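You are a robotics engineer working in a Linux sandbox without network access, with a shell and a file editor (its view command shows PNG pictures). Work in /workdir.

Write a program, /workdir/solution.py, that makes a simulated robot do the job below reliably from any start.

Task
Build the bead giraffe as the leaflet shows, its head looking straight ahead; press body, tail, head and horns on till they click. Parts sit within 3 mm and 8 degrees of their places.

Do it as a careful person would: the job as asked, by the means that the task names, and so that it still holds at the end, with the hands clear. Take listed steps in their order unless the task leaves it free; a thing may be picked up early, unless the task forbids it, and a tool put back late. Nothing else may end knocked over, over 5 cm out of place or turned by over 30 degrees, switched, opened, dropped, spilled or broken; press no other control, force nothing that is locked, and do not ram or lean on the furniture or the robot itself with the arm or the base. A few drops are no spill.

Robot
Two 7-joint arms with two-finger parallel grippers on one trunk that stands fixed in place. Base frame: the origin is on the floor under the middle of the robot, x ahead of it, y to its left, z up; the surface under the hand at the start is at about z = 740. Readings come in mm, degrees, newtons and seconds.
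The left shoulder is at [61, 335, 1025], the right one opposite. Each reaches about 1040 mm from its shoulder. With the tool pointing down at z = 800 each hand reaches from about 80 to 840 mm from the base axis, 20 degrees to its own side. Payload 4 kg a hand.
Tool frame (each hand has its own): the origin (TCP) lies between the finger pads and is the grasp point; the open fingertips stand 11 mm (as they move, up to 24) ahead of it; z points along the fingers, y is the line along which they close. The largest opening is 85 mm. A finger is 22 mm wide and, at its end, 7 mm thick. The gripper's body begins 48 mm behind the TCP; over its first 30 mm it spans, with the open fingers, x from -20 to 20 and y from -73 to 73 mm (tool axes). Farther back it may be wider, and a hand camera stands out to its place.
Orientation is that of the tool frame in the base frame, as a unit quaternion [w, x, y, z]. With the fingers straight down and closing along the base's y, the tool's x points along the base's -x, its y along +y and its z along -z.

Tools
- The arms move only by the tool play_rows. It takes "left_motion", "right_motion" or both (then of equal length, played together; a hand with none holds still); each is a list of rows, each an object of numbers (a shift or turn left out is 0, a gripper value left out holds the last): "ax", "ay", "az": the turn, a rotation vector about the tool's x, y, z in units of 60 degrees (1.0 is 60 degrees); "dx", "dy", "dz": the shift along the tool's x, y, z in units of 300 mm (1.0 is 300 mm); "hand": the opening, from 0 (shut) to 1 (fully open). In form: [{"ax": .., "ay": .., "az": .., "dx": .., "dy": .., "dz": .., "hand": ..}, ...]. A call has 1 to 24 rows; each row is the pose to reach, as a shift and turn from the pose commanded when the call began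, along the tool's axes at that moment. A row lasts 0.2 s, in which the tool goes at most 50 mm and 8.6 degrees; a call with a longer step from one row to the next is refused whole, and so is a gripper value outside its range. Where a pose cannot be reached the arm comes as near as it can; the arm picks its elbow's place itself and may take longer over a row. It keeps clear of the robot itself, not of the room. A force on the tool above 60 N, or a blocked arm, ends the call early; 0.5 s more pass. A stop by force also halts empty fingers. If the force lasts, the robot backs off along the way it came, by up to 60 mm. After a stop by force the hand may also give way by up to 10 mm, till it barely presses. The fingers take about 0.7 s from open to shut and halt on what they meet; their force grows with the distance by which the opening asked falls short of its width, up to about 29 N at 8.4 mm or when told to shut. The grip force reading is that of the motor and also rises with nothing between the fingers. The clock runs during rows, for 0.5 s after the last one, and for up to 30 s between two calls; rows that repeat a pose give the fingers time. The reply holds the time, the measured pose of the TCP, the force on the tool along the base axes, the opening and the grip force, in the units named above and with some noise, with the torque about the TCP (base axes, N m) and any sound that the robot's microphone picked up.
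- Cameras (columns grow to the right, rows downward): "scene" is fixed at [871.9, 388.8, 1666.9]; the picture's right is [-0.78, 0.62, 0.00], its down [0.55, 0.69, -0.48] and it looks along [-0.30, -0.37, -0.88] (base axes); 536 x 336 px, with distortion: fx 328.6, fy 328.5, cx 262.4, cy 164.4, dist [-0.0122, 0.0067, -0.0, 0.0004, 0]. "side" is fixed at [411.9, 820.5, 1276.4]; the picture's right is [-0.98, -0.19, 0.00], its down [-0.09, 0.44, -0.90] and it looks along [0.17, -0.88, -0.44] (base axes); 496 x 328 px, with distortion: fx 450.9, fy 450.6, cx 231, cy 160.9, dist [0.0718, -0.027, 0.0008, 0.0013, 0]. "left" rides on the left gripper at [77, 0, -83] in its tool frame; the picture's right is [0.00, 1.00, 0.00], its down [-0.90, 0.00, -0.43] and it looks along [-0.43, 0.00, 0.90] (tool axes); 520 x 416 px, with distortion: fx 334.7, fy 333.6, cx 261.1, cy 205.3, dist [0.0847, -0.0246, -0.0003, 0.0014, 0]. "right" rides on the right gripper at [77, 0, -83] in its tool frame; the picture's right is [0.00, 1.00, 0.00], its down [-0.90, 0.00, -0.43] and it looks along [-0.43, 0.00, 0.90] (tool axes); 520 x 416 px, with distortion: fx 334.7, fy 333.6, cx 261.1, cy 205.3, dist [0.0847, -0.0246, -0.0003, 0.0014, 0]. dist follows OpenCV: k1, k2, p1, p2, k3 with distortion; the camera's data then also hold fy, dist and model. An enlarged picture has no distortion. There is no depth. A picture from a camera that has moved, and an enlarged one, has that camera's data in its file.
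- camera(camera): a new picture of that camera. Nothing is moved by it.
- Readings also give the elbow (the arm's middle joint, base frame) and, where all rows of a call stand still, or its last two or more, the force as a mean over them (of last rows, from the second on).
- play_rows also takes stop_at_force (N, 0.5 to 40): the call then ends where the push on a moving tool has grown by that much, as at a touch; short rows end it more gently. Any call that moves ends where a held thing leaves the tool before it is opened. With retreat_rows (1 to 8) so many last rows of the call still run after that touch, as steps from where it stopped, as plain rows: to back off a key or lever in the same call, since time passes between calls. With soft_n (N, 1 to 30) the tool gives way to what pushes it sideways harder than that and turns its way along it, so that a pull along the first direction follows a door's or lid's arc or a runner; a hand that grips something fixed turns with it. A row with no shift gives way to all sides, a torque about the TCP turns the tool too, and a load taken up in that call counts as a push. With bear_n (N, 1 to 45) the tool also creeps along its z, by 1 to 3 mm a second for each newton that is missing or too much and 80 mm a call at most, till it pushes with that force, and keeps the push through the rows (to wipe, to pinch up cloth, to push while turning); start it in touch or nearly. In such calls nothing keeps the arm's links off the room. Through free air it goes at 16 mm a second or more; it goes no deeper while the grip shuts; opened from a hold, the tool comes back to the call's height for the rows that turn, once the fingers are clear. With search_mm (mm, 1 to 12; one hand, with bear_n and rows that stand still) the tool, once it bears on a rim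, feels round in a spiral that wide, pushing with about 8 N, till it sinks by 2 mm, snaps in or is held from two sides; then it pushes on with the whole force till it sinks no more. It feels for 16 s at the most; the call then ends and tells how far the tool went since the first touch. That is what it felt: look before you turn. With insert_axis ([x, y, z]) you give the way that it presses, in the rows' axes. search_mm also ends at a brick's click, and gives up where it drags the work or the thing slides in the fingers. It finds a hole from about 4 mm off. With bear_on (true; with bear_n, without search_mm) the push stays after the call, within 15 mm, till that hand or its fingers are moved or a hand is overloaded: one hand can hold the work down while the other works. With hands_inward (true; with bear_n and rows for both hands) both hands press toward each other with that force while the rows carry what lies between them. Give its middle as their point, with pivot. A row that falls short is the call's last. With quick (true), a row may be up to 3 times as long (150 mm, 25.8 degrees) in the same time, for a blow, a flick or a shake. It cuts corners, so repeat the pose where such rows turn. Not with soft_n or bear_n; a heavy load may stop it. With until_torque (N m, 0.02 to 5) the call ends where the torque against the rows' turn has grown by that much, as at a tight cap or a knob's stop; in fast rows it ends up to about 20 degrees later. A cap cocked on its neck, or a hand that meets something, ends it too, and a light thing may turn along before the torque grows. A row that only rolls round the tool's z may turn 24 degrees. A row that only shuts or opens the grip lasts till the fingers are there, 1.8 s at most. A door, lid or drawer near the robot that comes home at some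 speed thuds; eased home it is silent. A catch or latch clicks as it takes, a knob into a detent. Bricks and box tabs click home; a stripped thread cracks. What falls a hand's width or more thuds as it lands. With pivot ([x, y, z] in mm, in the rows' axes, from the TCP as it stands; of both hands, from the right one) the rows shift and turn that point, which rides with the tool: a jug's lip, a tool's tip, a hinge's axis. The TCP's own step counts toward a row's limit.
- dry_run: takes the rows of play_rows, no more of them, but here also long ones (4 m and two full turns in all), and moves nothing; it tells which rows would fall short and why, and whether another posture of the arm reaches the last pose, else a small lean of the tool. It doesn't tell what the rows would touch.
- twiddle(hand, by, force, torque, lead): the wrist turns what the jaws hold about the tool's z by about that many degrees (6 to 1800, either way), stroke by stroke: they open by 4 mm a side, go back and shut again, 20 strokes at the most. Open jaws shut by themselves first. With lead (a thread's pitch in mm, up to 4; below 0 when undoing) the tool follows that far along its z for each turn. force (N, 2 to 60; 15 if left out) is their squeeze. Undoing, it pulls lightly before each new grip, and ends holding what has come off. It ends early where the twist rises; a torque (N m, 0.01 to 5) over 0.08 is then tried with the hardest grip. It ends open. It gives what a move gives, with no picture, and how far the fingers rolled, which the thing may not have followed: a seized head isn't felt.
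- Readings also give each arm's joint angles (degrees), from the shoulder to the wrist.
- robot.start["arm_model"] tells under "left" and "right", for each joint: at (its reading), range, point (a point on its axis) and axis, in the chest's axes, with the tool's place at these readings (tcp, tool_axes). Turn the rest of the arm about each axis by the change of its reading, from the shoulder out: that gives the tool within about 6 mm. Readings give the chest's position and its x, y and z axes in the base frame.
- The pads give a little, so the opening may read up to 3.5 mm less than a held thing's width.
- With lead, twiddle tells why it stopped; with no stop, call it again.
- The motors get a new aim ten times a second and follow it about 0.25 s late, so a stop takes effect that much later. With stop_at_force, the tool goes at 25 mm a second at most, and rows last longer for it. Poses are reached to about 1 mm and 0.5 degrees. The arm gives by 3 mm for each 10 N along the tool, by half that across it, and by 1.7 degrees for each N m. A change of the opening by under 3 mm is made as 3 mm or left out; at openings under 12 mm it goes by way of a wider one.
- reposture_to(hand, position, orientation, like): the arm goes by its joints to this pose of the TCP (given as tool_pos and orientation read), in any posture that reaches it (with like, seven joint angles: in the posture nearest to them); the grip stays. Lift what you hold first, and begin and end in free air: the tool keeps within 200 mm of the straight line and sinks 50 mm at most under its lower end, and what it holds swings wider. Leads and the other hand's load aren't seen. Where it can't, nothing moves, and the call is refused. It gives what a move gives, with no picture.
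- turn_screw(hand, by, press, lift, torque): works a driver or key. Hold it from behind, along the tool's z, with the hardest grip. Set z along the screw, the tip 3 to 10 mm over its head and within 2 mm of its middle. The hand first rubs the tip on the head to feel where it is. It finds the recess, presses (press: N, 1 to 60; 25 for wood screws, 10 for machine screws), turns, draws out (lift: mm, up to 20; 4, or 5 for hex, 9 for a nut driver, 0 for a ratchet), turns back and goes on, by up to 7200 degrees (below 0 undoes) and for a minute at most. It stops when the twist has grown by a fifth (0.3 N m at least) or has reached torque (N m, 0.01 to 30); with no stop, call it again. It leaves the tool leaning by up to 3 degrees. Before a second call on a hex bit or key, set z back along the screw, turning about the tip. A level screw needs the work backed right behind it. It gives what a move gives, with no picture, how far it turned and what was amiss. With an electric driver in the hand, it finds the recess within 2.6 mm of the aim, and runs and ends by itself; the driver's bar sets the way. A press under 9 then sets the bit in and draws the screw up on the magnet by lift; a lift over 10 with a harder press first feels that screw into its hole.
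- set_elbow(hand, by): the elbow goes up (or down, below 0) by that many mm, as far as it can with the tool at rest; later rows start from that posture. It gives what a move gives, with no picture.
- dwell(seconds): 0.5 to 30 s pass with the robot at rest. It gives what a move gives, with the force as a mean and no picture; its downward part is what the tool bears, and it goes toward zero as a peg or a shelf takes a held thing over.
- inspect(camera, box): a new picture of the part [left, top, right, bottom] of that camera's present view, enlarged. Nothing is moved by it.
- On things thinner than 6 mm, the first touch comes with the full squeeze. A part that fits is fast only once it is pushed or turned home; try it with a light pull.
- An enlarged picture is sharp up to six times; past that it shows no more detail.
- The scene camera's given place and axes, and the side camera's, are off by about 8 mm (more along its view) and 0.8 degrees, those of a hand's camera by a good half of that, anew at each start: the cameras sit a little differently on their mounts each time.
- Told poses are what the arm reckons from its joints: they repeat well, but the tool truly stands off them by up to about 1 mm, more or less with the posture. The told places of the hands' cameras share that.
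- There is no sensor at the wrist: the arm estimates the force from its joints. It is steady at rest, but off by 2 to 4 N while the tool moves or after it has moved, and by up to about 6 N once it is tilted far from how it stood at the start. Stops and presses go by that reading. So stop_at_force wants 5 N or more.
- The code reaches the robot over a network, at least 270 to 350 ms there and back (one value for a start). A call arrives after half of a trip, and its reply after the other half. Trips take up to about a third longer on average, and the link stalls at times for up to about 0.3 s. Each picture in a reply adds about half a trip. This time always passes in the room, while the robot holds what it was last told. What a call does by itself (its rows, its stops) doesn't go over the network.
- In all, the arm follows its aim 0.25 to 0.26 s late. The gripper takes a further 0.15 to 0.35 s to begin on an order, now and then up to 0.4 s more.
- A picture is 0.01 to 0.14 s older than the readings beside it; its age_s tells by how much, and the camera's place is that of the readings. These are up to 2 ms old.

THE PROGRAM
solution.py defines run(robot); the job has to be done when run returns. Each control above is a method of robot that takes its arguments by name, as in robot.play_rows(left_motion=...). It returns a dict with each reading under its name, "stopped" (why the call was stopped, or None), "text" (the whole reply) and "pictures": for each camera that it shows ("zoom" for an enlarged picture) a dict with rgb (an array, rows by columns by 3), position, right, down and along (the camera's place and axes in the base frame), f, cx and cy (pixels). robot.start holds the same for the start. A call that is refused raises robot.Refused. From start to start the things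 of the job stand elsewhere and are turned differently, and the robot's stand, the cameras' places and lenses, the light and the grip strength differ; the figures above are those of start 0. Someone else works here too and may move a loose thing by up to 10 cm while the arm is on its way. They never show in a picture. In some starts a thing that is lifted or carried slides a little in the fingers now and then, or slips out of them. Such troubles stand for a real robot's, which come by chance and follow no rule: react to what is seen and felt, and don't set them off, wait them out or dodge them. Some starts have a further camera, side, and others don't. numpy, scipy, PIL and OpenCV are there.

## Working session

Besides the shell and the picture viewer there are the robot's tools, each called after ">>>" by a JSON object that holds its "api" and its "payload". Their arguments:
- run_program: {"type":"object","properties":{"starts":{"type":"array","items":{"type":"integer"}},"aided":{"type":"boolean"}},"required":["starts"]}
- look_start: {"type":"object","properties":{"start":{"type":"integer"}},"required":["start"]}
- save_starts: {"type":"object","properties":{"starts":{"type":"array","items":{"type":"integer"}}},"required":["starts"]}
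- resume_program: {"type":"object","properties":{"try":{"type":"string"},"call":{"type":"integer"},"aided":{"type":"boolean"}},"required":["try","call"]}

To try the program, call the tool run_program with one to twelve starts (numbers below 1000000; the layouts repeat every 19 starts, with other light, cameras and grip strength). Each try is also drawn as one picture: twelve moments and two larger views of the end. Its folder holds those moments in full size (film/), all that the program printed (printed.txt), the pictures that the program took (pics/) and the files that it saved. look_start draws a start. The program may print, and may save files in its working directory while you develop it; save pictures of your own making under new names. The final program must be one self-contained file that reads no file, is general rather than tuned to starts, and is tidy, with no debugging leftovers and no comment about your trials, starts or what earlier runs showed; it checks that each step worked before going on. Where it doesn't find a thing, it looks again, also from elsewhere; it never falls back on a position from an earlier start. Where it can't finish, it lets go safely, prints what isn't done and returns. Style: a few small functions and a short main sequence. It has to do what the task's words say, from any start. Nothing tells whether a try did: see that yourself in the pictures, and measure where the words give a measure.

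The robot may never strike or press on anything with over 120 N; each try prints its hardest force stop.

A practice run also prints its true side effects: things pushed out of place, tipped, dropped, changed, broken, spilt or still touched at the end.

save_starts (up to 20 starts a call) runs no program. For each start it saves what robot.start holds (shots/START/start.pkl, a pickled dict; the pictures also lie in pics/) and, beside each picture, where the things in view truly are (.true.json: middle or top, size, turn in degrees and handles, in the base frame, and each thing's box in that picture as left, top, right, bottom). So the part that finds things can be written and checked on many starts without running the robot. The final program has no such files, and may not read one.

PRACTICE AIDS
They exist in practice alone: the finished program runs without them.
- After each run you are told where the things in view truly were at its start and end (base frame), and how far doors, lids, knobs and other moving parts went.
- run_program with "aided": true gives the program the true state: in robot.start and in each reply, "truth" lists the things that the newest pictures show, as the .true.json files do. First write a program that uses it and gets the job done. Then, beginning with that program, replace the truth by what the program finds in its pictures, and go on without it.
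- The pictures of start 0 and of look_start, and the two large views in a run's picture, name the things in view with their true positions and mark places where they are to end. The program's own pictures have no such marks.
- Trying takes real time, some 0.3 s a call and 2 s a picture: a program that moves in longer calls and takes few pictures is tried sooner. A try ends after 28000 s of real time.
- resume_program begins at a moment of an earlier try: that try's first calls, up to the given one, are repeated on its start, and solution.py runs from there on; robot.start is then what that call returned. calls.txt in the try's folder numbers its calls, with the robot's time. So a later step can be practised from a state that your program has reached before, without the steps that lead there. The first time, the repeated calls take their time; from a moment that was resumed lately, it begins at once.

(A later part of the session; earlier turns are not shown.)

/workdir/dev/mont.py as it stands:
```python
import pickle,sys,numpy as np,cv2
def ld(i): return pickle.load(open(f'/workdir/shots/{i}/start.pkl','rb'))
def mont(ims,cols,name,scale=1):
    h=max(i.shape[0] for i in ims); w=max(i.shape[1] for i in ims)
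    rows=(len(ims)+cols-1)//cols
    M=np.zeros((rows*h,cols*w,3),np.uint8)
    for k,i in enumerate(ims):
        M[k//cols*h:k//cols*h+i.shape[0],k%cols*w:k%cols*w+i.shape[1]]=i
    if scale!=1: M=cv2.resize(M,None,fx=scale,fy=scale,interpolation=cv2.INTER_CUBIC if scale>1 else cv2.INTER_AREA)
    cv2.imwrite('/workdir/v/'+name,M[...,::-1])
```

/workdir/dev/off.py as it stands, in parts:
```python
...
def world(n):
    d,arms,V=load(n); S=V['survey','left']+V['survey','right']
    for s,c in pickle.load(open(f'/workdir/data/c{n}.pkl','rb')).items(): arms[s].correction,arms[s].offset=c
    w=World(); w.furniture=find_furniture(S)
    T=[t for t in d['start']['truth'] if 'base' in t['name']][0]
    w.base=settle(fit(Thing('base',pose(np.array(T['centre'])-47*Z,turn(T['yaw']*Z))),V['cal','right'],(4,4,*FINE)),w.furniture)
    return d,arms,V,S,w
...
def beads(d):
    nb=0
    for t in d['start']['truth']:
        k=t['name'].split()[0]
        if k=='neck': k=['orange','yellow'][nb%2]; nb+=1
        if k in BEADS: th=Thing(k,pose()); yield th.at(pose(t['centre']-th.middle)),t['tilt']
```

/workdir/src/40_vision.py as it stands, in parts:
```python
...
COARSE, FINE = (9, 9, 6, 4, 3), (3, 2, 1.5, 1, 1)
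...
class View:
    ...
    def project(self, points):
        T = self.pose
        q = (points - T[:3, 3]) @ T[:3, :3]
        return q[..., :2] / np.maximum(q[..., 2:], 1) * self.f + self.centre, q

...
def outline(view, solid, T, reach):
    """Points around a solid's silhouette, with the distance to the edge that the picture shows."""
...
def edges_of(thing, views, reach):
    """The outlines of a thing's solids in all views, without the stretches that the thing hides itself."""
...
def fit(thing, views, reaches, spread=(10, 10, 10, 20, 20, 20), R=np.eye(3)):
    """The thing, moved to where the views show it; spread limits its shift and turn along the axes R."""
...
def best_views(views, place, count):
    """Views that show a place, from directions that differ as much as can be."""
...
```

```bash
cd /workdir/dev; cat > o6.py <<'EOF'
from off import *
R={}; ims=[]
for n in map(int,sys.argv[1:]):
    d,arms,V,S,w=world(n)
    for i,(th,ti) in enumerate(beads(d)):
        if ti: continue
        seen=best_views(S,th.centre,7); l=fit(th,seen,FINE,(5,5,.01,.01,.01,.01))
        for v in seen:
            l1=fit(l,[v],(2,1),(5,5,.01,.01,.01,.01))
            for j in (0,1):
                for reach in (2,1):
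                    e=outline(v,l1.shape[j],l1.pose,reach); m=e.weight>0
                    if m.any(): R.setdefault((th.kind,j,reach),[]).append(np.c_[e.offset,e.strength][m])
            R.setdefault(('shift',0,0),[]).append([[np.linalg.norm(l1.centre-l.centre),1]])
        if i in (0,1,8,9):
          for v in seen[:2]:
            im=cv2.resize(np.clip(v.rgb*1.3/v.arm.white,0,255).astype(np.uint8),None,fx=3,fy=3,interpolation=cv2.INTER_CUBIC)
            E=edges_of(l,[v],2)
            for p,o,s,wt in zip(E.pixel,E.offset,E.strength,E.weight):
                if wt: cv2.circle(im,tuple((p*3+1).round().astype(int).tolist()),1,(0,0,255) if s/(1+(o/.8)**2)>.6 else (255,0,255),-1)
            ims.append(cv2.getRectSubPix(im,(200,200),tuple(map(float,v.project(l.centre)[0]*3))))
for k,r in R.items():
    r=np.concatenate(r); print(k,'off',np.percentile(r[:,0],[10,25,50,75,90]),'str',np.percentile(r[:,1],[10,25,50]))
mont(ims[:32],8,'a.png')
EOF
python3 o6.py 1 5 7 10
```

```text
('hoof', 0, 2) off [-1.26 -0.97 -0.68 -0.39  0.03] str [0.61 0.87 1.  ]
('hoof', 0, 1) off [-0.73 -0.46 -0.24 -0.05  0.15] str [0.61 0.87 1.  ]
('hoof', 1, 2) off [-1.38 -0.9  -0.63 -0.39 -0.23] str [1. 1. 1.]
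('hoof', 1, 1) off [-0.58 -0.21 -0.02  0.17  0.37] str [1. 1. 1.]
('shift', 0, 0) off [0.15 0.25 0.47 0.8  1.3 ] str [1. 1. 1.]
('leg', 0, 2) off [-1.55 -0.87 -0.4  -0.15  0.22] str [0.53 0.84 1.  ]
('leg', 0, 1) off [-0.92 -0.41 -0.15  0.02  0.3 ] str [0.53 0.84 1.  ]
('leg', 1, 2) off [-0.97 -0.72 -0.42 -0.23 -0.06] str [1. 1. 1.]
('leg', 1, 1) off [-0.5  -0.28 -0.09  0.07  0.28] str [1. 1. 1.]
('orange', 0, 2) off [-0.44 -0.12  0.08  0.36  1.18] str [0.75 0.94 1.  ]
('orange', 0, 1) off [-0.4  -0.21 -0.05  0.18  1.  ] str [0.75 0.94 1.  ]
('orange', 1, 2) off [-1.09 -0.8  -0.51 -0.29 -0.1 ] str [1. 1. 1.]
('orange', 1, 1) off [-0.56 -0.31 -0.11  0.08  0.3 ] str [1. 1. 1.]
('yellow', 0, 2) off [-0.75 -0.43 -0.14  0.15  0.62] str [0.87 1.   1.  ]
('yellow', 0, 1) off [-0.54 -0.3  -0.1   0.1   0.33] str [0.87 1.   1.  ]
('yellow', 1, 2) off [-1.41 -0.79 -0.47 -0.22 -0.04] str [1. 1. 1.]
('yellow', 1, 1) off [-0.74 -0.33 -0.09  0.08  0.27] str [1. 1. 1.]
```

View /workdir/v/a.png

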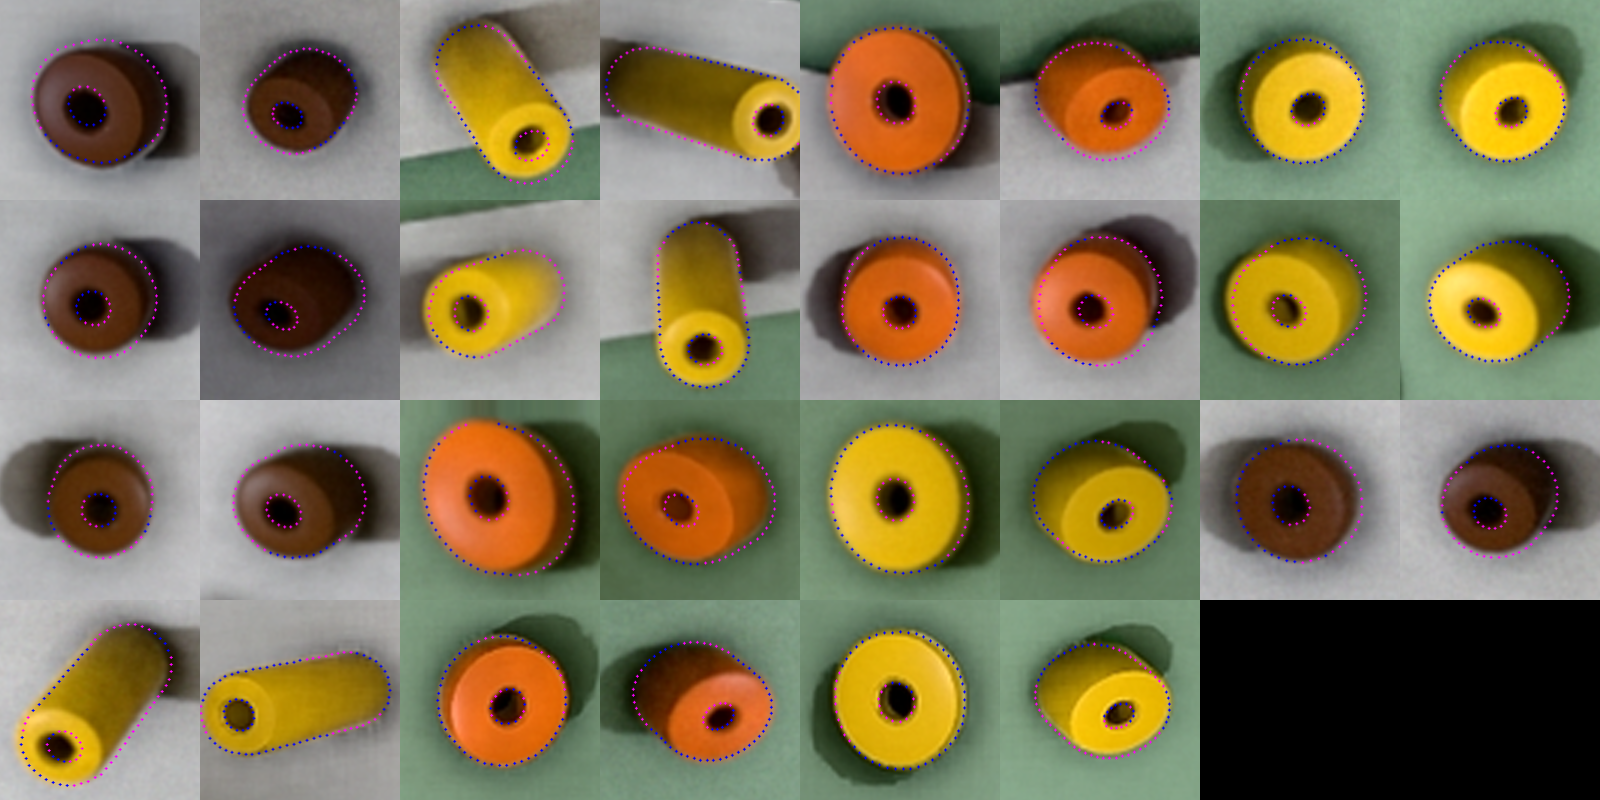

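```bash
cd /workdir; ls; ls dev src data runs; wc -l src/*.py
```

```text
data
dev
pics
runs
shots
solution.py
src
start0
v
data:
c0.pkl
c1.pkl
c10.pkl
c11.pkl
c12.pkl
c13.pkl
c14.pkl
c15.pkl
c16.pkl
c17.pkl
c18.pkl
c2.pkl
c3.pkl
c4.pkl
c5.pkl
c6.pkl
c7.pkl
c8.pkl
c9.pkl
s0.pkl
s1.pkl
s10.pkl
s11.pkl
s12.pkl
s13.pkl
s14.pkl
s15.pkl
s16.pkl
s17.pkl
s18.pkl
s2.pkl
s3.pkl
s4.pkl
s5.pkl
s6.pkl
s7.pkl
s8.pkl
s9.pkl
w0.pkl
w1.pkl
w10.pkl
w11.pkl
w12.pkl
w13.pkl
w14.pkl
w15.pkl
w16.pkl
w17.pkl
w18.pkl
w2.pkl
w3.pkl
w4.pkl
w5.pkl
w6.pkl
w7.pkl
w8.pkl
w9.pkl

dev:
D0.pkl
__pycache__
all.sh
build.py
cal0.py
hand_view.py
lib0.py
m.py
meas.py
mont.py
o1.py
o2.py
o3.py
o4.py
o5.py
o6.py
off.py
p0.py
sol.py
t1.py
t_common.py
t_survey.py
views0.pkl

runs:
002_start0
003_start0
004_start14
004_start15
004_start2
004_start3
005_start0
006_start0
007_start0
008_start0
009_start6
010_start6
011_start0
012_start0
012_start1
012_start2
012_start3
012_start4
012_start5
012_start6
012_start7
012_start8
012_start9
013_start10
013_start11
013_start12
013_start13
013_start14
013_start15
013_start16
013_start17
013_start18

src:
10_geometry.py
20_shapes.py
30_arm.py
40_vision.py
50_search.py
60_world.py
   79 src/10_geometry.py
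  164 src/20_shapes.py
  205 src/30_arm.py
  215 src/40_vision.py
  156 src/50_search.py
   33 src/60_world.py
  852 total
```

```bash
cd /workdir; cat src/10_geometry.py src/20_shapes.py
```

```text
"""Builds the bead giraffe.

Every part is a few convex solids. The hand cameras are calibrated on the giraffe's base, the
parts are found by fitting their outlines to pictures from several sides, and grasps, regrasps
and routes are picked by checking a model of the hand against these solids. Units are mm and
degrees; a pose is a 4 x 4 matrix in the base frame.
"""
import itertools
from collections import namedtuple

import cv2
import numpy as np
from scipy import ndimage
from scipy.optimize import least_squares
from scipy.spatial.transform import Rotation

X, Y, Z = np.eye(3)
DOWN = np.diag([-1.0, 1.0, -1.0])


class Trouble(Exception):
    """A step did not work out; the table has to be looked at again."""


# ---------------------------------------------------------------- poses

def turn(vector):
    return cv2.Rodrigues(np.radians(np.asarray(vector, float)))[0]


def turn_of(R):
    return Rotation.from_matrix(R).as_rotvec(degrees=True)


def pose(p=(0, 0, 0), R=np.eye(3)):
    T = np.eye(4)
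    T[:3, :3], T[:3, 3] = R, p
    return T


def inverse(T):
    return pose(-T[:3, :3].T @ T[:3, 3], T[:3, :3].T)


def apply(T, points):
    return np.asarray(points) @ np.swapaxes(T[..., :3, :3], -1, -2) + T[..., None, :3, 3]


def point(T, p):
    return T[:3, :3] @ p + T[:3, 3]


def shifted(T, offset):
    return pose(T[:3, 3] + offset, T[:3, :3])


def unit(v):
    return v / (np.linalg.norm(v, axis=-1, keepdims=True) + 1e-12)


def angle(a, b):
    return np.degrees(np.arccos(np.clip((unit(a) * unit(b)).sum(-1), -1, 1)))


def swing(a, b):
    """The rotation vector that takes direction a to direction b the shortest way."""
    return unit(np.cross(a, b) + 1e-9 * np.cross(a, [0.3, 0.9, 0.1])) * angle(a, b)


def hand_frame(spin, lean=(0, 0, 0)):
    return turn(lean) @ turn(spin * Z) @ DOWN


def lean_and_spin(R):
    lean = swing(-Z, R[:, 2])
    x = turn(-lean) @ R[:, 0]
    return lean, np.degrees(np.arctan2(-x[1], -x[0]))


# ---------------------------------------------------------------- shapes

WARM, YELLOW, RED, WOOD, GREEN, GREY, PALE, DARK = range(8)

# A convex solid, or with a normal a flat mark on a face; colour names the channel that shows it.
Solid = namedtuple('Solid', 'points colour round normal weight', defaults=(False, None, 1.0))


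def lathe(profile, colour, x=0, y=0, **more):
    a = np.radians(np.arange(0, 360, 12))
    rings = [np.c_[x + r * np.cos(a), y + r * np.sin(a), np.full(len(a), z)] for r, z in profile]
    return Solid(np.concatenate(rings), colour, True, **more)


def box(low, high, colour=WARM, chamfer=0, **more):
    low, high = np.array(low, float), np.array(high, float)
    signs = np.array(list(itertools.product((-1, 1), repeat=3)))
    corners = [(low + high) / 2 + signs * ((high - low) / 2 - chamfer * (1 - e)) for e in np.eye(3)]
    return Solid(np.concatenate(corners), colour, **more)


def hole(r, x, y, z, facing=1):
    return lathe([(r, z)], DARK, x, y, normal=facing * Z)


def rod(x, y, foot, top):
    return lathe([(3, foot), (3, top - 1), (2, top)], WOOD, x, y)


def pin():
    return lathe([(1.9, -PIN), (2.5, 0.6 - PIN), (2.5, 0)], WOOD)


def bead(r, height, colour):
    barrel = [(r - 0.9, 0), (r - 0.15, 3), (r - 0.15, height - 3), (r - 0.9, height)]
    return [lathe(barrel, colour), hole(3.35, 0, 0, height - 0.8), hole(3.35, 0, 0, 0.8, -1)]


def ear(side):
    outline = [(-28, 10, 18), (-28, 10, 24), (-34, 13.5, 16), (-34, 13.5, 26), (-44, 19, 22)]
    return Solid(np.array([(x, side * (y + t), z) for x, y, z in outline for t in (-1, 1)], float), RED, weight=0.0)


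PIN = 9.3
LEG_RODS = [(33, 19), (33, -19), (-33, 14), (-33, -14)]
NECK_ROD, TAIL_HOLE, HORN_HOLES, NECK_SOCKET = (33, 0), (-41, 0), [(-13, 10), (-13, -10)], (-10, 0)
BALL = [(11.3 * np.cos(a), 19.7 + 11.3 * np.sin(a)) for a in np.linspace(-1.2, 1.5, 11)]
SHAPES = {
    'base': [box((-69.7, -49.6, 0), (69.7, 49.6, 20), GREEN, 2, weight=0.3)]
            + [rod(x, y, 20, 94) for x, y in LEG_RODS]
            + [lathe([(2.4, 20)], YELLOW, 56.1, y, normal=Z) for y in (-25, 25)],
    'hoof': bead(10.5, 16, RED),
    'leg': bead(9, 45, YELLOW),
    'orange': bead(12, 16, RED),
    'yellow': bead(12, 16, YELLOW),
    'body': [box((-50.9, -27, 0), (50.9, 27, 36), WARM, 2.7), rod(*NECK_ROD, 36, 145), hole(2.7, *TAIL_HOLE, 36)],
    'head': [box((-28.8, -17.7, 0), (28.8, 17.7, 28), WARM, 2.4), box((11.7, -17.7, 0), (28.8, 17.7, 28), RED, 2.4),
             ear(1), ear(-1)] + [hole(2.7, x, y, 28) for x, y in HORN_HOLES],
    'horn': [lathe([(4.5, 9.5), (6.1, 12.4), (6.1, 19), (4.2, 21.6), (0.5, 22.8)], RED),
             lathe([(4, 0), (4, 9.5)], RED), pin()],
    'tail': [lathe(BALL, RED, weight=0.5), lathe([(4.5, 0), (4.5, 10)], YELLOW), pin()],
    'block': [box((-65, -20, 0), (65, 20, 16), WARM, 1)],
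}
BEADS, PEGS = ('hoof', 'leg', 'orange', 'yellow'), ('horn', 'tail')
SMALL = BEADS + PEGS


def bounds(solid):
    low, high = solid.points.min(0), solid.points.max(0)
    return (low + high) / 2, (high - low) / 2


def distance(solid, points):
    """Signed distance of points to the box or cylinder around a solid."""
    middle, half = bounds(solid)
    q = np.abs(points - middle)
    if solid.round:
        q = np.stack([np.hypot(q[..., 0], q[..., 1]) - half[0], q[..., 2] - half[2]], -1)
    else:
        q = q - half
    return np.linalg.norm(np.maximum(q, 0), axis=-1) + np.minimum(q.max(-1), 0)


def skin(solid, spacing, pad=0.0):
    """Points on the surface of a solid, as rows of x, y, z and a safety pad."""
    middle, half = bounds(solid)
    axes = [np.linspace(-1, 1, int(2 * h / spacing) + 2) for h in half]
    grid = np.stack(np.meshgrid(*axes), -1).reshape(-1, 3)
    grid = grid[np.abs(grid).max(1) > 0.999]
    if solid.round:
        grid[:, :2] = unit(grid[:, :2]) * np.abs(grid[:, :2]).max(1, keepdims=True)
    return np.c_[middle + grid * half, np.full(len(grid), pad)]


class Thing:
    def __init__(self, kind, T, shape=None):
        self.kind, self.pose, self.shape = kind, T, shape or SHAPES[kind]
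        self.solids = [s for s in self.shape if s.normal is None]
        self.middle = bounds(self.solids[0])[0]

    @property
    def centre(self):
        return point(self.pose, self.middle)

    def at(self, T):
        return Thing(self.kind, T, self.shape)

    def corners(self):
        return apply(self.pose, np.concatenate([s.points for s in self.solids]))

    def skin(self, spacing=7):
        points = np.concatenate([skin(s, spacing) for s in self.solids])
        return np.c_[apply(self.pose, points[:, :3]), points[:, 3]]

    def distance(self, points):
        local = apply(inverse(self.pose), points)
        return np.min([distance(s, local) for s in self.solids], axis=0)


def fingertip(opening):
    """How far the fingertips stand ahead of the TCP."""
    return np.sqrt(57.15 ** 2 - (opening / 2 - 5.7) ** 2) - 33.0


def finger_solids(opening):
    """Pad, fingertip, link and knuckle of one finger, then of the other, in the tool frame."""
    y, tip = opening / 2, fingertip(opening)
    finger = [box((-11, y, tip - 37.5), (11, y + 7.5, tip)),
              box((-7, y + 7, tip - 42), (7, y + 13, tip - 6)),
              box((-14, y + 3, tip - 58), (14, y + 31, tip - 40)),
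              box((-19, y * 0.6 + 4, -98), (19, 64 + y / 5, tip - 58))]
    return finger + [solid._replace(points=solid.points * [1, -1, 1]) for solid in finger]


def hand_skin(opening, pads=True, cache={}):
    """Points on the hand and wrist in the tool frame."""
    key = round(opening), pads
    if key not in cache:
        fingers = zip(finger_solids(key[0]), (5, 7, 10, 16) * 2, (0, 1, 2, 4) * 2)
        cache[key] = np.concatenate([skin(*finger) for finger in fingers if pads or finger[2]] + [
            skin(box((-15, -25, -98), (15, 25, -48)), 10, 2),
            skin(lathe([(39, -145), (39, -96)], WARM), 18, 6),
            skin(box((-58, -20, -120), (-36, 20, -78)), 16, 6),
            skin(box((36, -15, -122), (102, 15, -74)), 16, 8),
            skin(box((40, -48, -178), (92, 48, -148)), 24, 12),
            skin(lathe([(48, -355), (48, -145)], WARM), 32, 18)])
    return cache[key]


def clearance(poses, points, things, most=30.0):
    """For each pose, the least gap between the padded points and the things."""
    where = apply(np.reshape(poses, (-1, 4, 4)), points[:, :3])
    flat, pads = where.reshape(-1, 3), np.tile(points[:, 3], len(where))
    gaps = np.full(len(flat), most)
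    for thing in things:
        corners = thing.corners()
        low, high = corners.min(0) - most, corners.max(0) + most
        near = np.flatnonzero(flat[:, 2] < high[2])
        near = near[((flat[near] > low) & (flat[near] < high)).all(1)]
        if len(near):
            gaps[near] = np.minimum(gaps[near], thing.distance(flat[near]) - pads[near])
    return gaps.reshape(len(where), -1).min(1)
```

```bash
cd /workdir; cat src/30_arm.py src/40_vision.py
```

```text
# ---------------------------------------------------------------- arms

UPPER_ARM, FOREARM, WRIST = 421.0, 314.5, 309.5
CAMERA_FACING = 25.6  # the hand camera is tilted by this toward the fingers


def rows_from(start, poses, opening=None):
    rows, turned = [], np.zeros(3)
    for T in poses:
        step = inverse(start) @ T
        short = turn_of(step[:3, :3])
        turned = min(short, short - 360 * unit(short), key=lambda v: np.linalg.norm(v - turned))
        values = [*(step[:3, 3] / 300), *(turned / 60)]
        rows.append(dict(zip(('dx', 'dy', 'dz', 'ax', 'ay', 'az'), map(float, values))))
        if opening is not None:
            rows[-1]['hand'] = float(np.clip(opening / 85, 0, 1))
    return rows


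def between(a, b, millimetres, degrees, ease=False):
    """Poses from a to b, which are given as position, lean and spin."""
    span = b - a
    n = max(np.linalg.norm(span[:3]) / millimetres, (np.linalg.norm(span[3:6]) + abs(span[6])) / degrees)
    steps = np.ones(int(n) + 1)
    if ease and n > 1:
        steps = np.r_[0.35, 0.7, steps[1:], 0.7, 0.35]
    states = a + np.outer(np.cumsum(steps) / steps.sum(), span)
    return [pose(s[:3], hand_frame(s[6], s[3:6])) for s in states]


class Arm:
    def __init__(self, robot, world, side):
        self.robot, self.world, self.side = robot, world, side
        self.outward = Y if side == 'left' else -Y
        self.reading = robot.start
        self.shoulder = np.add(robot.start['chest position'], robot.start['arm_model'][side]['point'][1])
        self.aim = self.pose
        picture = robot.start['pictures'][side]
        self.mount = inverse(self.pose) @ camera_pose(picture)
        self.lens = picture['f'], np.array([picture['cx'], picture['cy']]), np.array(picture['rgb'].shape[1::-1])
        self.correction = np.eye(4)
        self.white = np.ones(3)
        self.load = None  # the held thing, posed in the tool frame

    def read(self, name):
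        return np.array(self.reading[f'{self.side}_{name}'], float)

    @property
    def pose(self):
        return pose(self.read('tool_pos'), Rotation.from_quat(np.roll(self.read('orientation'), -1)).as_matrix())

    @property
    def opening(self):
        return float(self.read('opening'))

    # -- reach

    def elbow(self, T):
        """Where the elbow will be about, and the distance from shoulder to wrist."""
        line = T[..., :3, 3] - WRIST * T[..., :3, 2] - self.shoulder
        span = np.linalg.norm(line, axis=-1, keepdims=True)
        along = (UPPER_ARM ** 2 - FOREARM ** 2 + span ** 2) / (2 * span)
        across = unit(np.cross(Z, line)) * self.outward[1]
        up = unit(Z - unit(line) * unit(line)[..., 2:])
        height = np.sqrt(np.maximum(UPPER_ARM ** 2 - along ** 2, 0))
        return self.shoulder + unit(line) * along + height * (0.9 * up + 0.436 * across), span[..., 0]

    def strain(self, T):
        """0 where the arm is at ease, rising toward its limits, and infinite beyond them."""
        elbow, span = self.elbow(T)
        forearm = T[..., :3, 3] - WRIST * T[..., :3, 2] - elbow
        bend = angle(forearm, T[..., :3, 2])
        local = np.einsum('...i,...ij->...j', forearm, T[..., :3, :3])
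        roll = np.abs(np.degrees(np.arctan2(local[..., 1], local[..., 0])))
        slack = np.stack([(726 - span) / 35, (span - 290) / 60, (114 - bend) / 12, (bend - 12) / 20, (172 - roll) / 20])
        return np.where(slack.min(0) > 0, (np.maximum(1 - slack, 0) ** 2).sum(0), np.inf)

    def state(self, T, elbow=None):
        """Position, lean and spin of a pose, the spin counted the way the last joint allows."""
        lean, spin = lean_and_spin(T[:3, :3])
        elbow = self.elbow(T)[0] if elbow is None else elbow
        forearm = turn(-lean) @ (T[:3, 3] - WRIST * T[:3, 2] - elbow)
        stop = np.degrees(np.arctan2(forearm[1], forearm[0]))
        return np.r_[T[:3, 3], lean, stop + (spin - stop) % 360]

    def leaning(self, spin, lean, place):
        """The hand's frame with its wrist leaning toward the shoulder, as seen from a place."""
        return hand_frame(spin, unit(np.cross(Z, self.shoulder - place)) * lean)

    # -- moving

    def call(self, poses, opening=None, **options):
        """Plays poses as rows and keeps track of the commanded pose."""
        rows = rows_from(self.aim, poses, opening)
        self.reading = self.robot.play_rows(**{self.side + '_motion': rows}, **options)
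        miss = inverse(poses[-1]) @ self.pose
        if options or self.reading['stopped'] or np.linalg.norm(miss[:3, 3]) > 2.5:
            self.aim = self.pose
        else:
            self.aim = poses[-1] @ pose(0.3 * miss[:3, 3], turn(0.3 * turn_of(miss[:3, :3])))
        return self.reading

    def follow(self, poses, opening=None):
        poses = poses + poses[-1:]
        for i in range(0, len(poses), 20):
            reply = self.call(poses[i:i + 20], opening)
            if reply['stopped']:
                raise Trouble(f"the {self.side} arm was stopped: {reply['stopped']}")
        if np.linalg.norm(self.pose[:3, 3] - poses[-1][:3, 3]) > 20:
            raise Trouble(f'the {self.side} arm fell short')

    def line(self, goal, millimetres=30, degrees=6, start=None):
        """Poses on the short straight way to a goal."""
        a, b = self.state(self.aim if start is None else start), self.state(goal)
        b[6] = a[6] + (b[6] - a[6] + 180) % 360 - 180
        return between(a, b, millimetres, degrees, ease=True)

    def glide(self, goal, millimetres=30):
        self.follow(self.line(goal, millimetres))

    def grip(self, opening):
        self.call([self.aim] * 2, opening)

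    def in_reach(self, poses):
        if len(poses) > 24:
            poses = [poses[i] for i in np.linspace(0, len(poses) - 1, 24).round().astype(int)]
        try:
            reply = self.robot.dry_run(**{self.side + '_motion': rows_from(self.aim, poses)})
        except self.robot.Refused:
            return False
        return 'fall short' not in reply['text']

    def skin(self, opening=None):
        hand = hand_skin(self.opening if opening is None else opening)
        return hand if self.load is None else np.concatenate([hand, self.load.skin()])

    def routes(self, goal):
        """Ways to a goal that keep clear of everything, the lowest first."""
        a, b = self.state(self.aim, self.read('elbow')), self.state(goal)
        points, things = self.skin(), self.world.obstacles()
        margin = min(12, clearance([self.aim, goal], points, things).min() - 1)
        low = max(a[2], b[2])
        for extra, height in itertools.product((0, 360, -360), (None, *np.arange(low, 1200, 40))):
            end = b + np.eye(7)[6] * extra
            if abs(end[6] - a[6]) > 350:
                continue
            stops = [a, end]
            if height is not None:
                stops[1:1] = [self.drawn_in(np.r_[s[:2], height, s[3:]]) for s in stops]
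            legs = [(p, q) for p, q in zip(stops, stops[1:]) if np.abs(p - q).max() > 0.01] or [(a, end)]
            if all(clearance(between(p, q, 15, 8), points, things, 15).min() >= margin for p, q in legs):
                yield legs

    def drawn_in(self, state):
        """The state, moved toward the shoulder if it lies beyond the arm's length."""
        while self.elbow(pose(state[:3], hand_frame(state[6], state[3:6])))[1] > 726 and state[0] > 300:
            state[:2] += 8 * unit(self.shoulder - state[:3])[:2]
        return state

    def travel(self, goal, beyond=()):
        """Goes to a goal if there is a way, and the poses beyond it can be reached from there."""
        for legs in itertools.islice(self.routes(goal), 0, 12, 2):
            if self.in_reach([T for p, q in legs for T in between(p, q, 150, 40)] + list(beyond)):
                speed = (47, 8) if self.load is None else (36, 7)
                path = []
                for p, q in legs:
                    path += path[-1:] + between(p, q, *speed, ease=True)
                self.follow(path)
                return True
        return False

    def park(self):
        goal = pose(self.outward * 470 + (330, 0, 1060), hand_frame(self.outward[1] * 80))
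        if np.linalg.norm(self.pose[:3, 3] - goal[:3, 3]) > 10 and not self.travel(goal):
            raise Trouble(f'the {self.side} arm found no way back')

    # -- looking

    def picture(self, box):
        reply = self.robot.inspect(camera=self.side, box=[float(b) for b in box])
        return View(reply['pictures']['zoom'], self)

    def zoom(self, target, size):
        """An enlarged picture that takes in a ball of the given size about a place."""
        f, centre, extent = self.lens
        q = point(inverse(self.pose @ self.mount @ self.correction), target)
        middle = centre + f * q[:2] / q[2]
        half = np.minimum(f * size / 2 * np.linalg.norm(q) / q[2] ** 2 * np.array([1.25, 1]), extent / 2)
        middle = np.clip(middle, half, extent - half)
        return self.picture([*(middle - half), *(middle + half)])

    def viewpoint(self, R, target, reach, ahead=18, aside=0):
        """The pose that shows a place at these angles from the fingers' direction."""
        ray = unit(np.array([-np.tan(np.radians(ahead)), np.tan(np.radians(aside)), 1]))
        return pose(target - R @ (self.mount[:3, 3] + reach * ray), R)

    def visit(self, goals):
        """Goes to the first of the goals that is free and can be reached."""
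        for goal in goals:
            free = np.isfinite(self.strain(goal)) and clearance(goal, self.skin(), self.world.obstacles())[0] > 12
            if free and self.travel(goal):
                return True
        return False


# ---------------------------------------------------------------- pictures and fitting

COARSE, FINE = (9, 9, 6, 4, 3), (3, 2, 1.5, 1, 1)


def camera_pose(picture):
    axes = np.stack([picture['right'], picture['down'], picture['along']], 1)
    return pose(picture['position'], Rotation.from_matrix(axes).as_matrix())


def ramp(x, zero, one):
    return np.clip((x - zero) / (one - zero), 0, 1)


def colour_channels(image):
    """How well each pixel fits each of the colours."""
    hue, sat, value = cv2.split(cv2.cvtColor(image + 2, cv2.COLOR_RGB2HSV))
    hue = (hue + 60) % 360 - 60
    dim = ramp(value, 62, 38)
    warm = ramp(sat - 0.08 * dim, 0.25, 0.52) * ramp(hue, -15, -5) * ramp(hue - 8 * dim, 75, 58)
    channels = [warm,
                warm * ramp(hue, 33, 41) * ramp(sat, 0.4, 0.7),
                warm * np.maximum(ramp(hue, 40, 33), dim),
                warm * ramp(hue, 26, 32),
                ramp(sat, 0.3, 0.6) * ramp(hue, 62, 80) * ramp(hue, 140, 125),
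                ramp(sat, 0.2, 0.08) * ramp(value, 25, 50),
                ramp(sat, 0.08, 0.2) * ramp(hue, 80, 100) * ramp(hue, 190, 170),
                np.log(260 / value) / 5]
    return [(255 * np.clip(c, 0, 1)).astype(np.uint8) for c in channels]


def white_of(views):
    """The colour cast and gain of a camera, taken from the grey mat and the white leaflets."""
    pixels = np.concatenate([view.rgb[::6, ::6].reshape(-1, 3) for view in views])
    shades = np.log(pixels[pixels.min(1) > 30].astype(float))
    tints = shades - shades.mean(1, keepdims=True)
    pale = tints[np.linalg.norm(tints, axis=1) < 0.4]
    cast = np.median(pale[pale[:, 1] < np.percentile(pale[:, 1], 25)], 0)
    for _ in range(15):
        weights = np.exp(-((tints - cast) ** 2).sum(1) / 0.003)
        cast = np.average(tints, 0, weights)
    return np.exp(np.average(shades, 0, weights)) / 140


class View:
    def __init__(self, picture, arm):
        self.arm, self.rgb, self.told = arm, picture['rgb'], camera_pose(picture)
        self.f, self.centre = picture['f'], np.array([picture['cx'], picture['cy']])
        self.size = np.array(self.rgb.shape[1::-1])
        self.fingers = Thing('fingers', arm.pose, finger_solids(arm.opening))
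        self.develop()

    def develop(self):
        self.channels = colour_channels(cv2.GaussianBlur(self.rgb * np.float32(1 / self.arm.white), (0, 0), 0.7))

    @property
    def pose(self):
        return shifted(self.told @ self.arm.correction, self.arm.offset)

    def project(self, points):
        T = self.pose
        q = (points - T[:3, 3]) @ T[:3, :3]
        return q[..., :2] / np.maximum(q[..., 2:], 1) * self.f + self.centre, q

    def sees(self, pixels, border=3):
        return ((pixels > border) & (pixels < self.size - 1 - border)).all(-1)

    def cover(self, things):
        """Mask of the pixels that these things fill."""
        mask = np.zeros(self.size[::-1], np.uint8)
        for thing in things:
            for solid in thing.solids:
                pixels = self.project(apply(thing.pose, solid.points))[0]
                cv2.fillConvexPoly(mask, cv2.convexHull(np.clip(pixels, -9999, 9999).astype(np.int32)), 1)
        return cv2.dilate(mask, np.ones((5, 5)))

    def ground(self, image, corner, cell, shape):
        """An image of this view laid flat on a level grid, whose rows run along x."""
        lens = np.array([[self.f, 0, self.centre[0]], [0, self.f, self.centre[1]], [0, 0, 1]])
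        H = lens @ self.pose[:3, :3].T @ np.c_[cell * Y, cell * X, corner - self.pose[:3, 3]]
        return cv2.warpPerspective(image, H, tuple(shape[::-1]), flags=cv2.INTER_LINEAR | cv2.WARP_INVERSE_MAP)


def sample(image, pixels, normals, offsets):
    where = (pixels[:, None] + normals[:, None] * offsets[..., None]).astype(np.float32)
    return cv2.remap(image, where, None, cv2.INTER_LINEAR, borderMode=cv2.BORDER_REPLICATE).astype(np.float32)


def find_edges(view, colour, pixels, normals, reach, rough, sharp):
    """How far out along each normal a thing of this colour ends, and how clearly."""
    offsets, rows = np.arange(-13, 14) * max(reach / 10, 0.6), np.arange(len(pixels))
    profile = cv2.blur(sample(view.channels[colour], pixels, normals, offsets), (3, 1)) / (30 if colour == DARK else 255)
    clarity = np.maximum(profile[:, 1:-5] - profile[:, 5:-1], 0)
    if colour != DARK and not rough:
        shades = cv2.blur(np.log(sample(view.rgb, pixels, normals, offsets) + 20), (3, 1))
        contrast = ramp(np.linalg.norm(shades[:, 1:-5] - shades[:, 5:-1], axis=2), 0.15, 0.8)
        clarity = 0.7 * clarity + 0.4 * contrast * profile[:, 1:-5]
    best = np.argmax(clarity * (1 - 0.3 * np.linspace(-1, 1, 21) ** 2), 1)
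    peak = np.maximum(clarity - 0.7 * clarity[rows, best, None], 0) * (np.abs(np.arange(21) - best[:, None]) < 3) + 1e-9
    offsets = peak @ offsets[3:-3] / peak.sum(1)
    if sharp:
        near = offsets[:, None] + np.arange(-6, 7) * 0.5
        colours = sample(view.rgb, pixels, normals, near)
        peak = ((colours[:, 2:] - colours[:, :-2]) ** 2).sum(2) ** 2 * np.sqrt(np.hanning(13)[1:-1]) + 1e-9
        offsets = (peak * near[:, 1:-1]).sum(1) / peak.sum(1)
    return offsets, ramp(clarity[rows, best], 0.15, 0.85)


Edges = namedtuple('Edges', 'place outward offset strength weight pixel')


def outline(view, solid, T, reach):
    """Points around a solid's silhouette, with the distance to the edge that the picture shows."""
    corners, camera = apply(T, solid.points), view.pose
    facing = solid.normal is None or angle(T[:3, :3] @ solid.normal, camera[:3, 3] - corners[0]) < 70
    pixels, q = view.project(corners)
    scale = view.f / q[:, 2].mean()
    a = cv2.convexHull(pixels.astype(np.float32), returnPoints=False)[:, 0]
    b = np.r_[a[1:], a[0]]
    sides = pixels[b] - pixels[a]
    lengths = np.hypot(*sides.T) + 1e-9
    ends = np.cumsum(lengths)
    n = int(np.clip(ends[-1] / scale / 1.5, 16, 120))
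    along = (np.arange(n) + 0.5) * ends[-1] / n
    k = np.searchsorted(ends, along)
    places = corners[b[k]] + (corners[a[k]] - corners[b[k]]) * ((ends[k] - along) / lengths[k])[:, None]
    pixels, q = view.project(places)
    normals = sides[k, ::-1] * [1, -1] / lengths[k, None]
    offsets, strength = find_edges(view, solid.colour, pixels, normals, reach * scale, reach > 3, reach <= 1.5)
    outward = np.c_[normals, -(normals * q[:, :2]).sum(1) / q[:, 2]] @ camera[:3, :3].T
    return Edges(places, outward, offsets * q[:, 2] / view.f, strength, solid.weight * facing * view.sees(pixels), pixels)


def join(edges):
    return Edges(*map(np.concatenate, zip(*edges)))


def edges_of(thing, views, reach):
    """The outlines of a thing's solids in all views, without the stretches that the thing hides itself."""
    found = []
    for view, solid in itertools.product(views, [solid for solid in thing.shape if solid.weight]):
        edges = outline(view, solid, thing.pose, reach)
        if solid.normal is None and solid is not thing.solids[0]:
            sight = edges.place + unit(view.pose[:3, 3] - edges.place) * np.reshape((1.5, 5, 14, 30), (-1, 1, 1))
            edges.weight[distance(thing.solids[0], apply(inverse(thing.pose), sight)).min(0) < -0.3] = 0
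        found.append(edges)
    return join(found)


def motion(edges, centre, R=np.eye(3)):
    """How the edges move with a shift along, and a turn about, the axes R at a centre."""
    return np.c_[edges.outward @ R, np.radians(np.cross(edges.place - centre, edges.outward) @ R)]


def solve(J, edges, reach, spread, gone=0):
    """The robust step that brings the outline onto the edges; spread is what is expected before looking."""
    step, prior = np.zeros(J.shape[1]), 1 / np.square(spread)
    for _ in range(3):
        w = edges.weight * edges.strength / (1 + ((edges.offset - J @ step) / (0.3 * reach)) ** 2)
        step = np.linalg.solve(J.T @ (J * w[:, None]) + np.diag(prior), J.T @ (w * edges.offset) - prior * gone)
    return step


def moved(T, step, centre, R=np.eye(3)):
    rotation = turn(R @ step[3:])
    return pose(centre + R @ step[:3] - rotation @ centre, rotation) @ T


def fit(thing, views, reaches, spread=(10, 10, 10, 20, 20, 20), R=np.eye(3)):
    """The thing, moved to where the views show it; spread limits its shift and turn along the axes R."""
    gone = np.zeros(6)
    for reach in reaches:
        edges = edges_of(thing, views, reach)
        step = solve(motion(edges, thing.centre, R), edges, reach, spread, gone)
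        thing, gone = thing.at(moved(thing.pose, step, thing.centre, R)), gone + step
    return thing


def match(thing, views, others=(), tolerance=0.8):
    """The share of a thing's outline that the views confirm, leaving out what others cover."""
    found, visible, whole = 0.0, 0.0, 1e-9
    for view in views:
        edges = edges_of(thing, [view], 2)
        column, row = np.clip(edges.pixel, 0, view.size - 1).astype(int).T
        weight = edges.weight * (1 - view.cover([view.fingers, *others])[row, column])
        found += weight @ (edges.strength / (1 + (edges.offset / tolerance) ** 2))
        visible, whole = visible + weight.sum(), whole + edges.weight.sum()
    return found / max(visible, whole / 2)


def best_views(views, place, count):
    """Views that show a place, from directions that differ as much as can be."""
    left = [view for view in views if view.sees(view.project(place)[0], 20)]
    left.sort(key=lambda view: np.linalg.norm(view.pose[:3, 3] - place) / view.f)
    chosen = left[:1]
    while len(chosen) < min(count, len(left)):
        chosen.append(max((view for view in left if view not in chosen),
                          key=lambda view: min(angle(view.pose[:3, 3] - place, c.pose[:3, 3] - place) for c in chosen)))
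    return chosen


def calibrate(arm, base, views, floors):
    """Finds how the hand's camera truly sits, from views of the base; returns the base."""
    for reach in (12, 12, *COARSE, *FINE, 1):
        base = settle(base, floors, 20) if reach < 5 else base
        found = [edges_of(base, [view], reach) for view in views]
        edges = join(found)
        J = np.concatenate([-motion(e, view.pose[:3, 3], view.pose[:3, :3]) for e, view in zip(found, views)])
        gone = np.r_[np.zeros(6), arm.correction[:3, 3], turn_of(arm.correction[:3, :3])]
        step = solve(np.c_[motion(edges, base.centre), J], edges, reach, [10, 10, 0.02, 5, 5, 5] + [5] * 3 + [0.6] * 3, gone)
        base = base.at(moved(base.pose, step[:6], base.centre))
        arm.correction = arm.correction @ pose(step[6:9], turn(step[9:]))
    return settle(base, floors)
```

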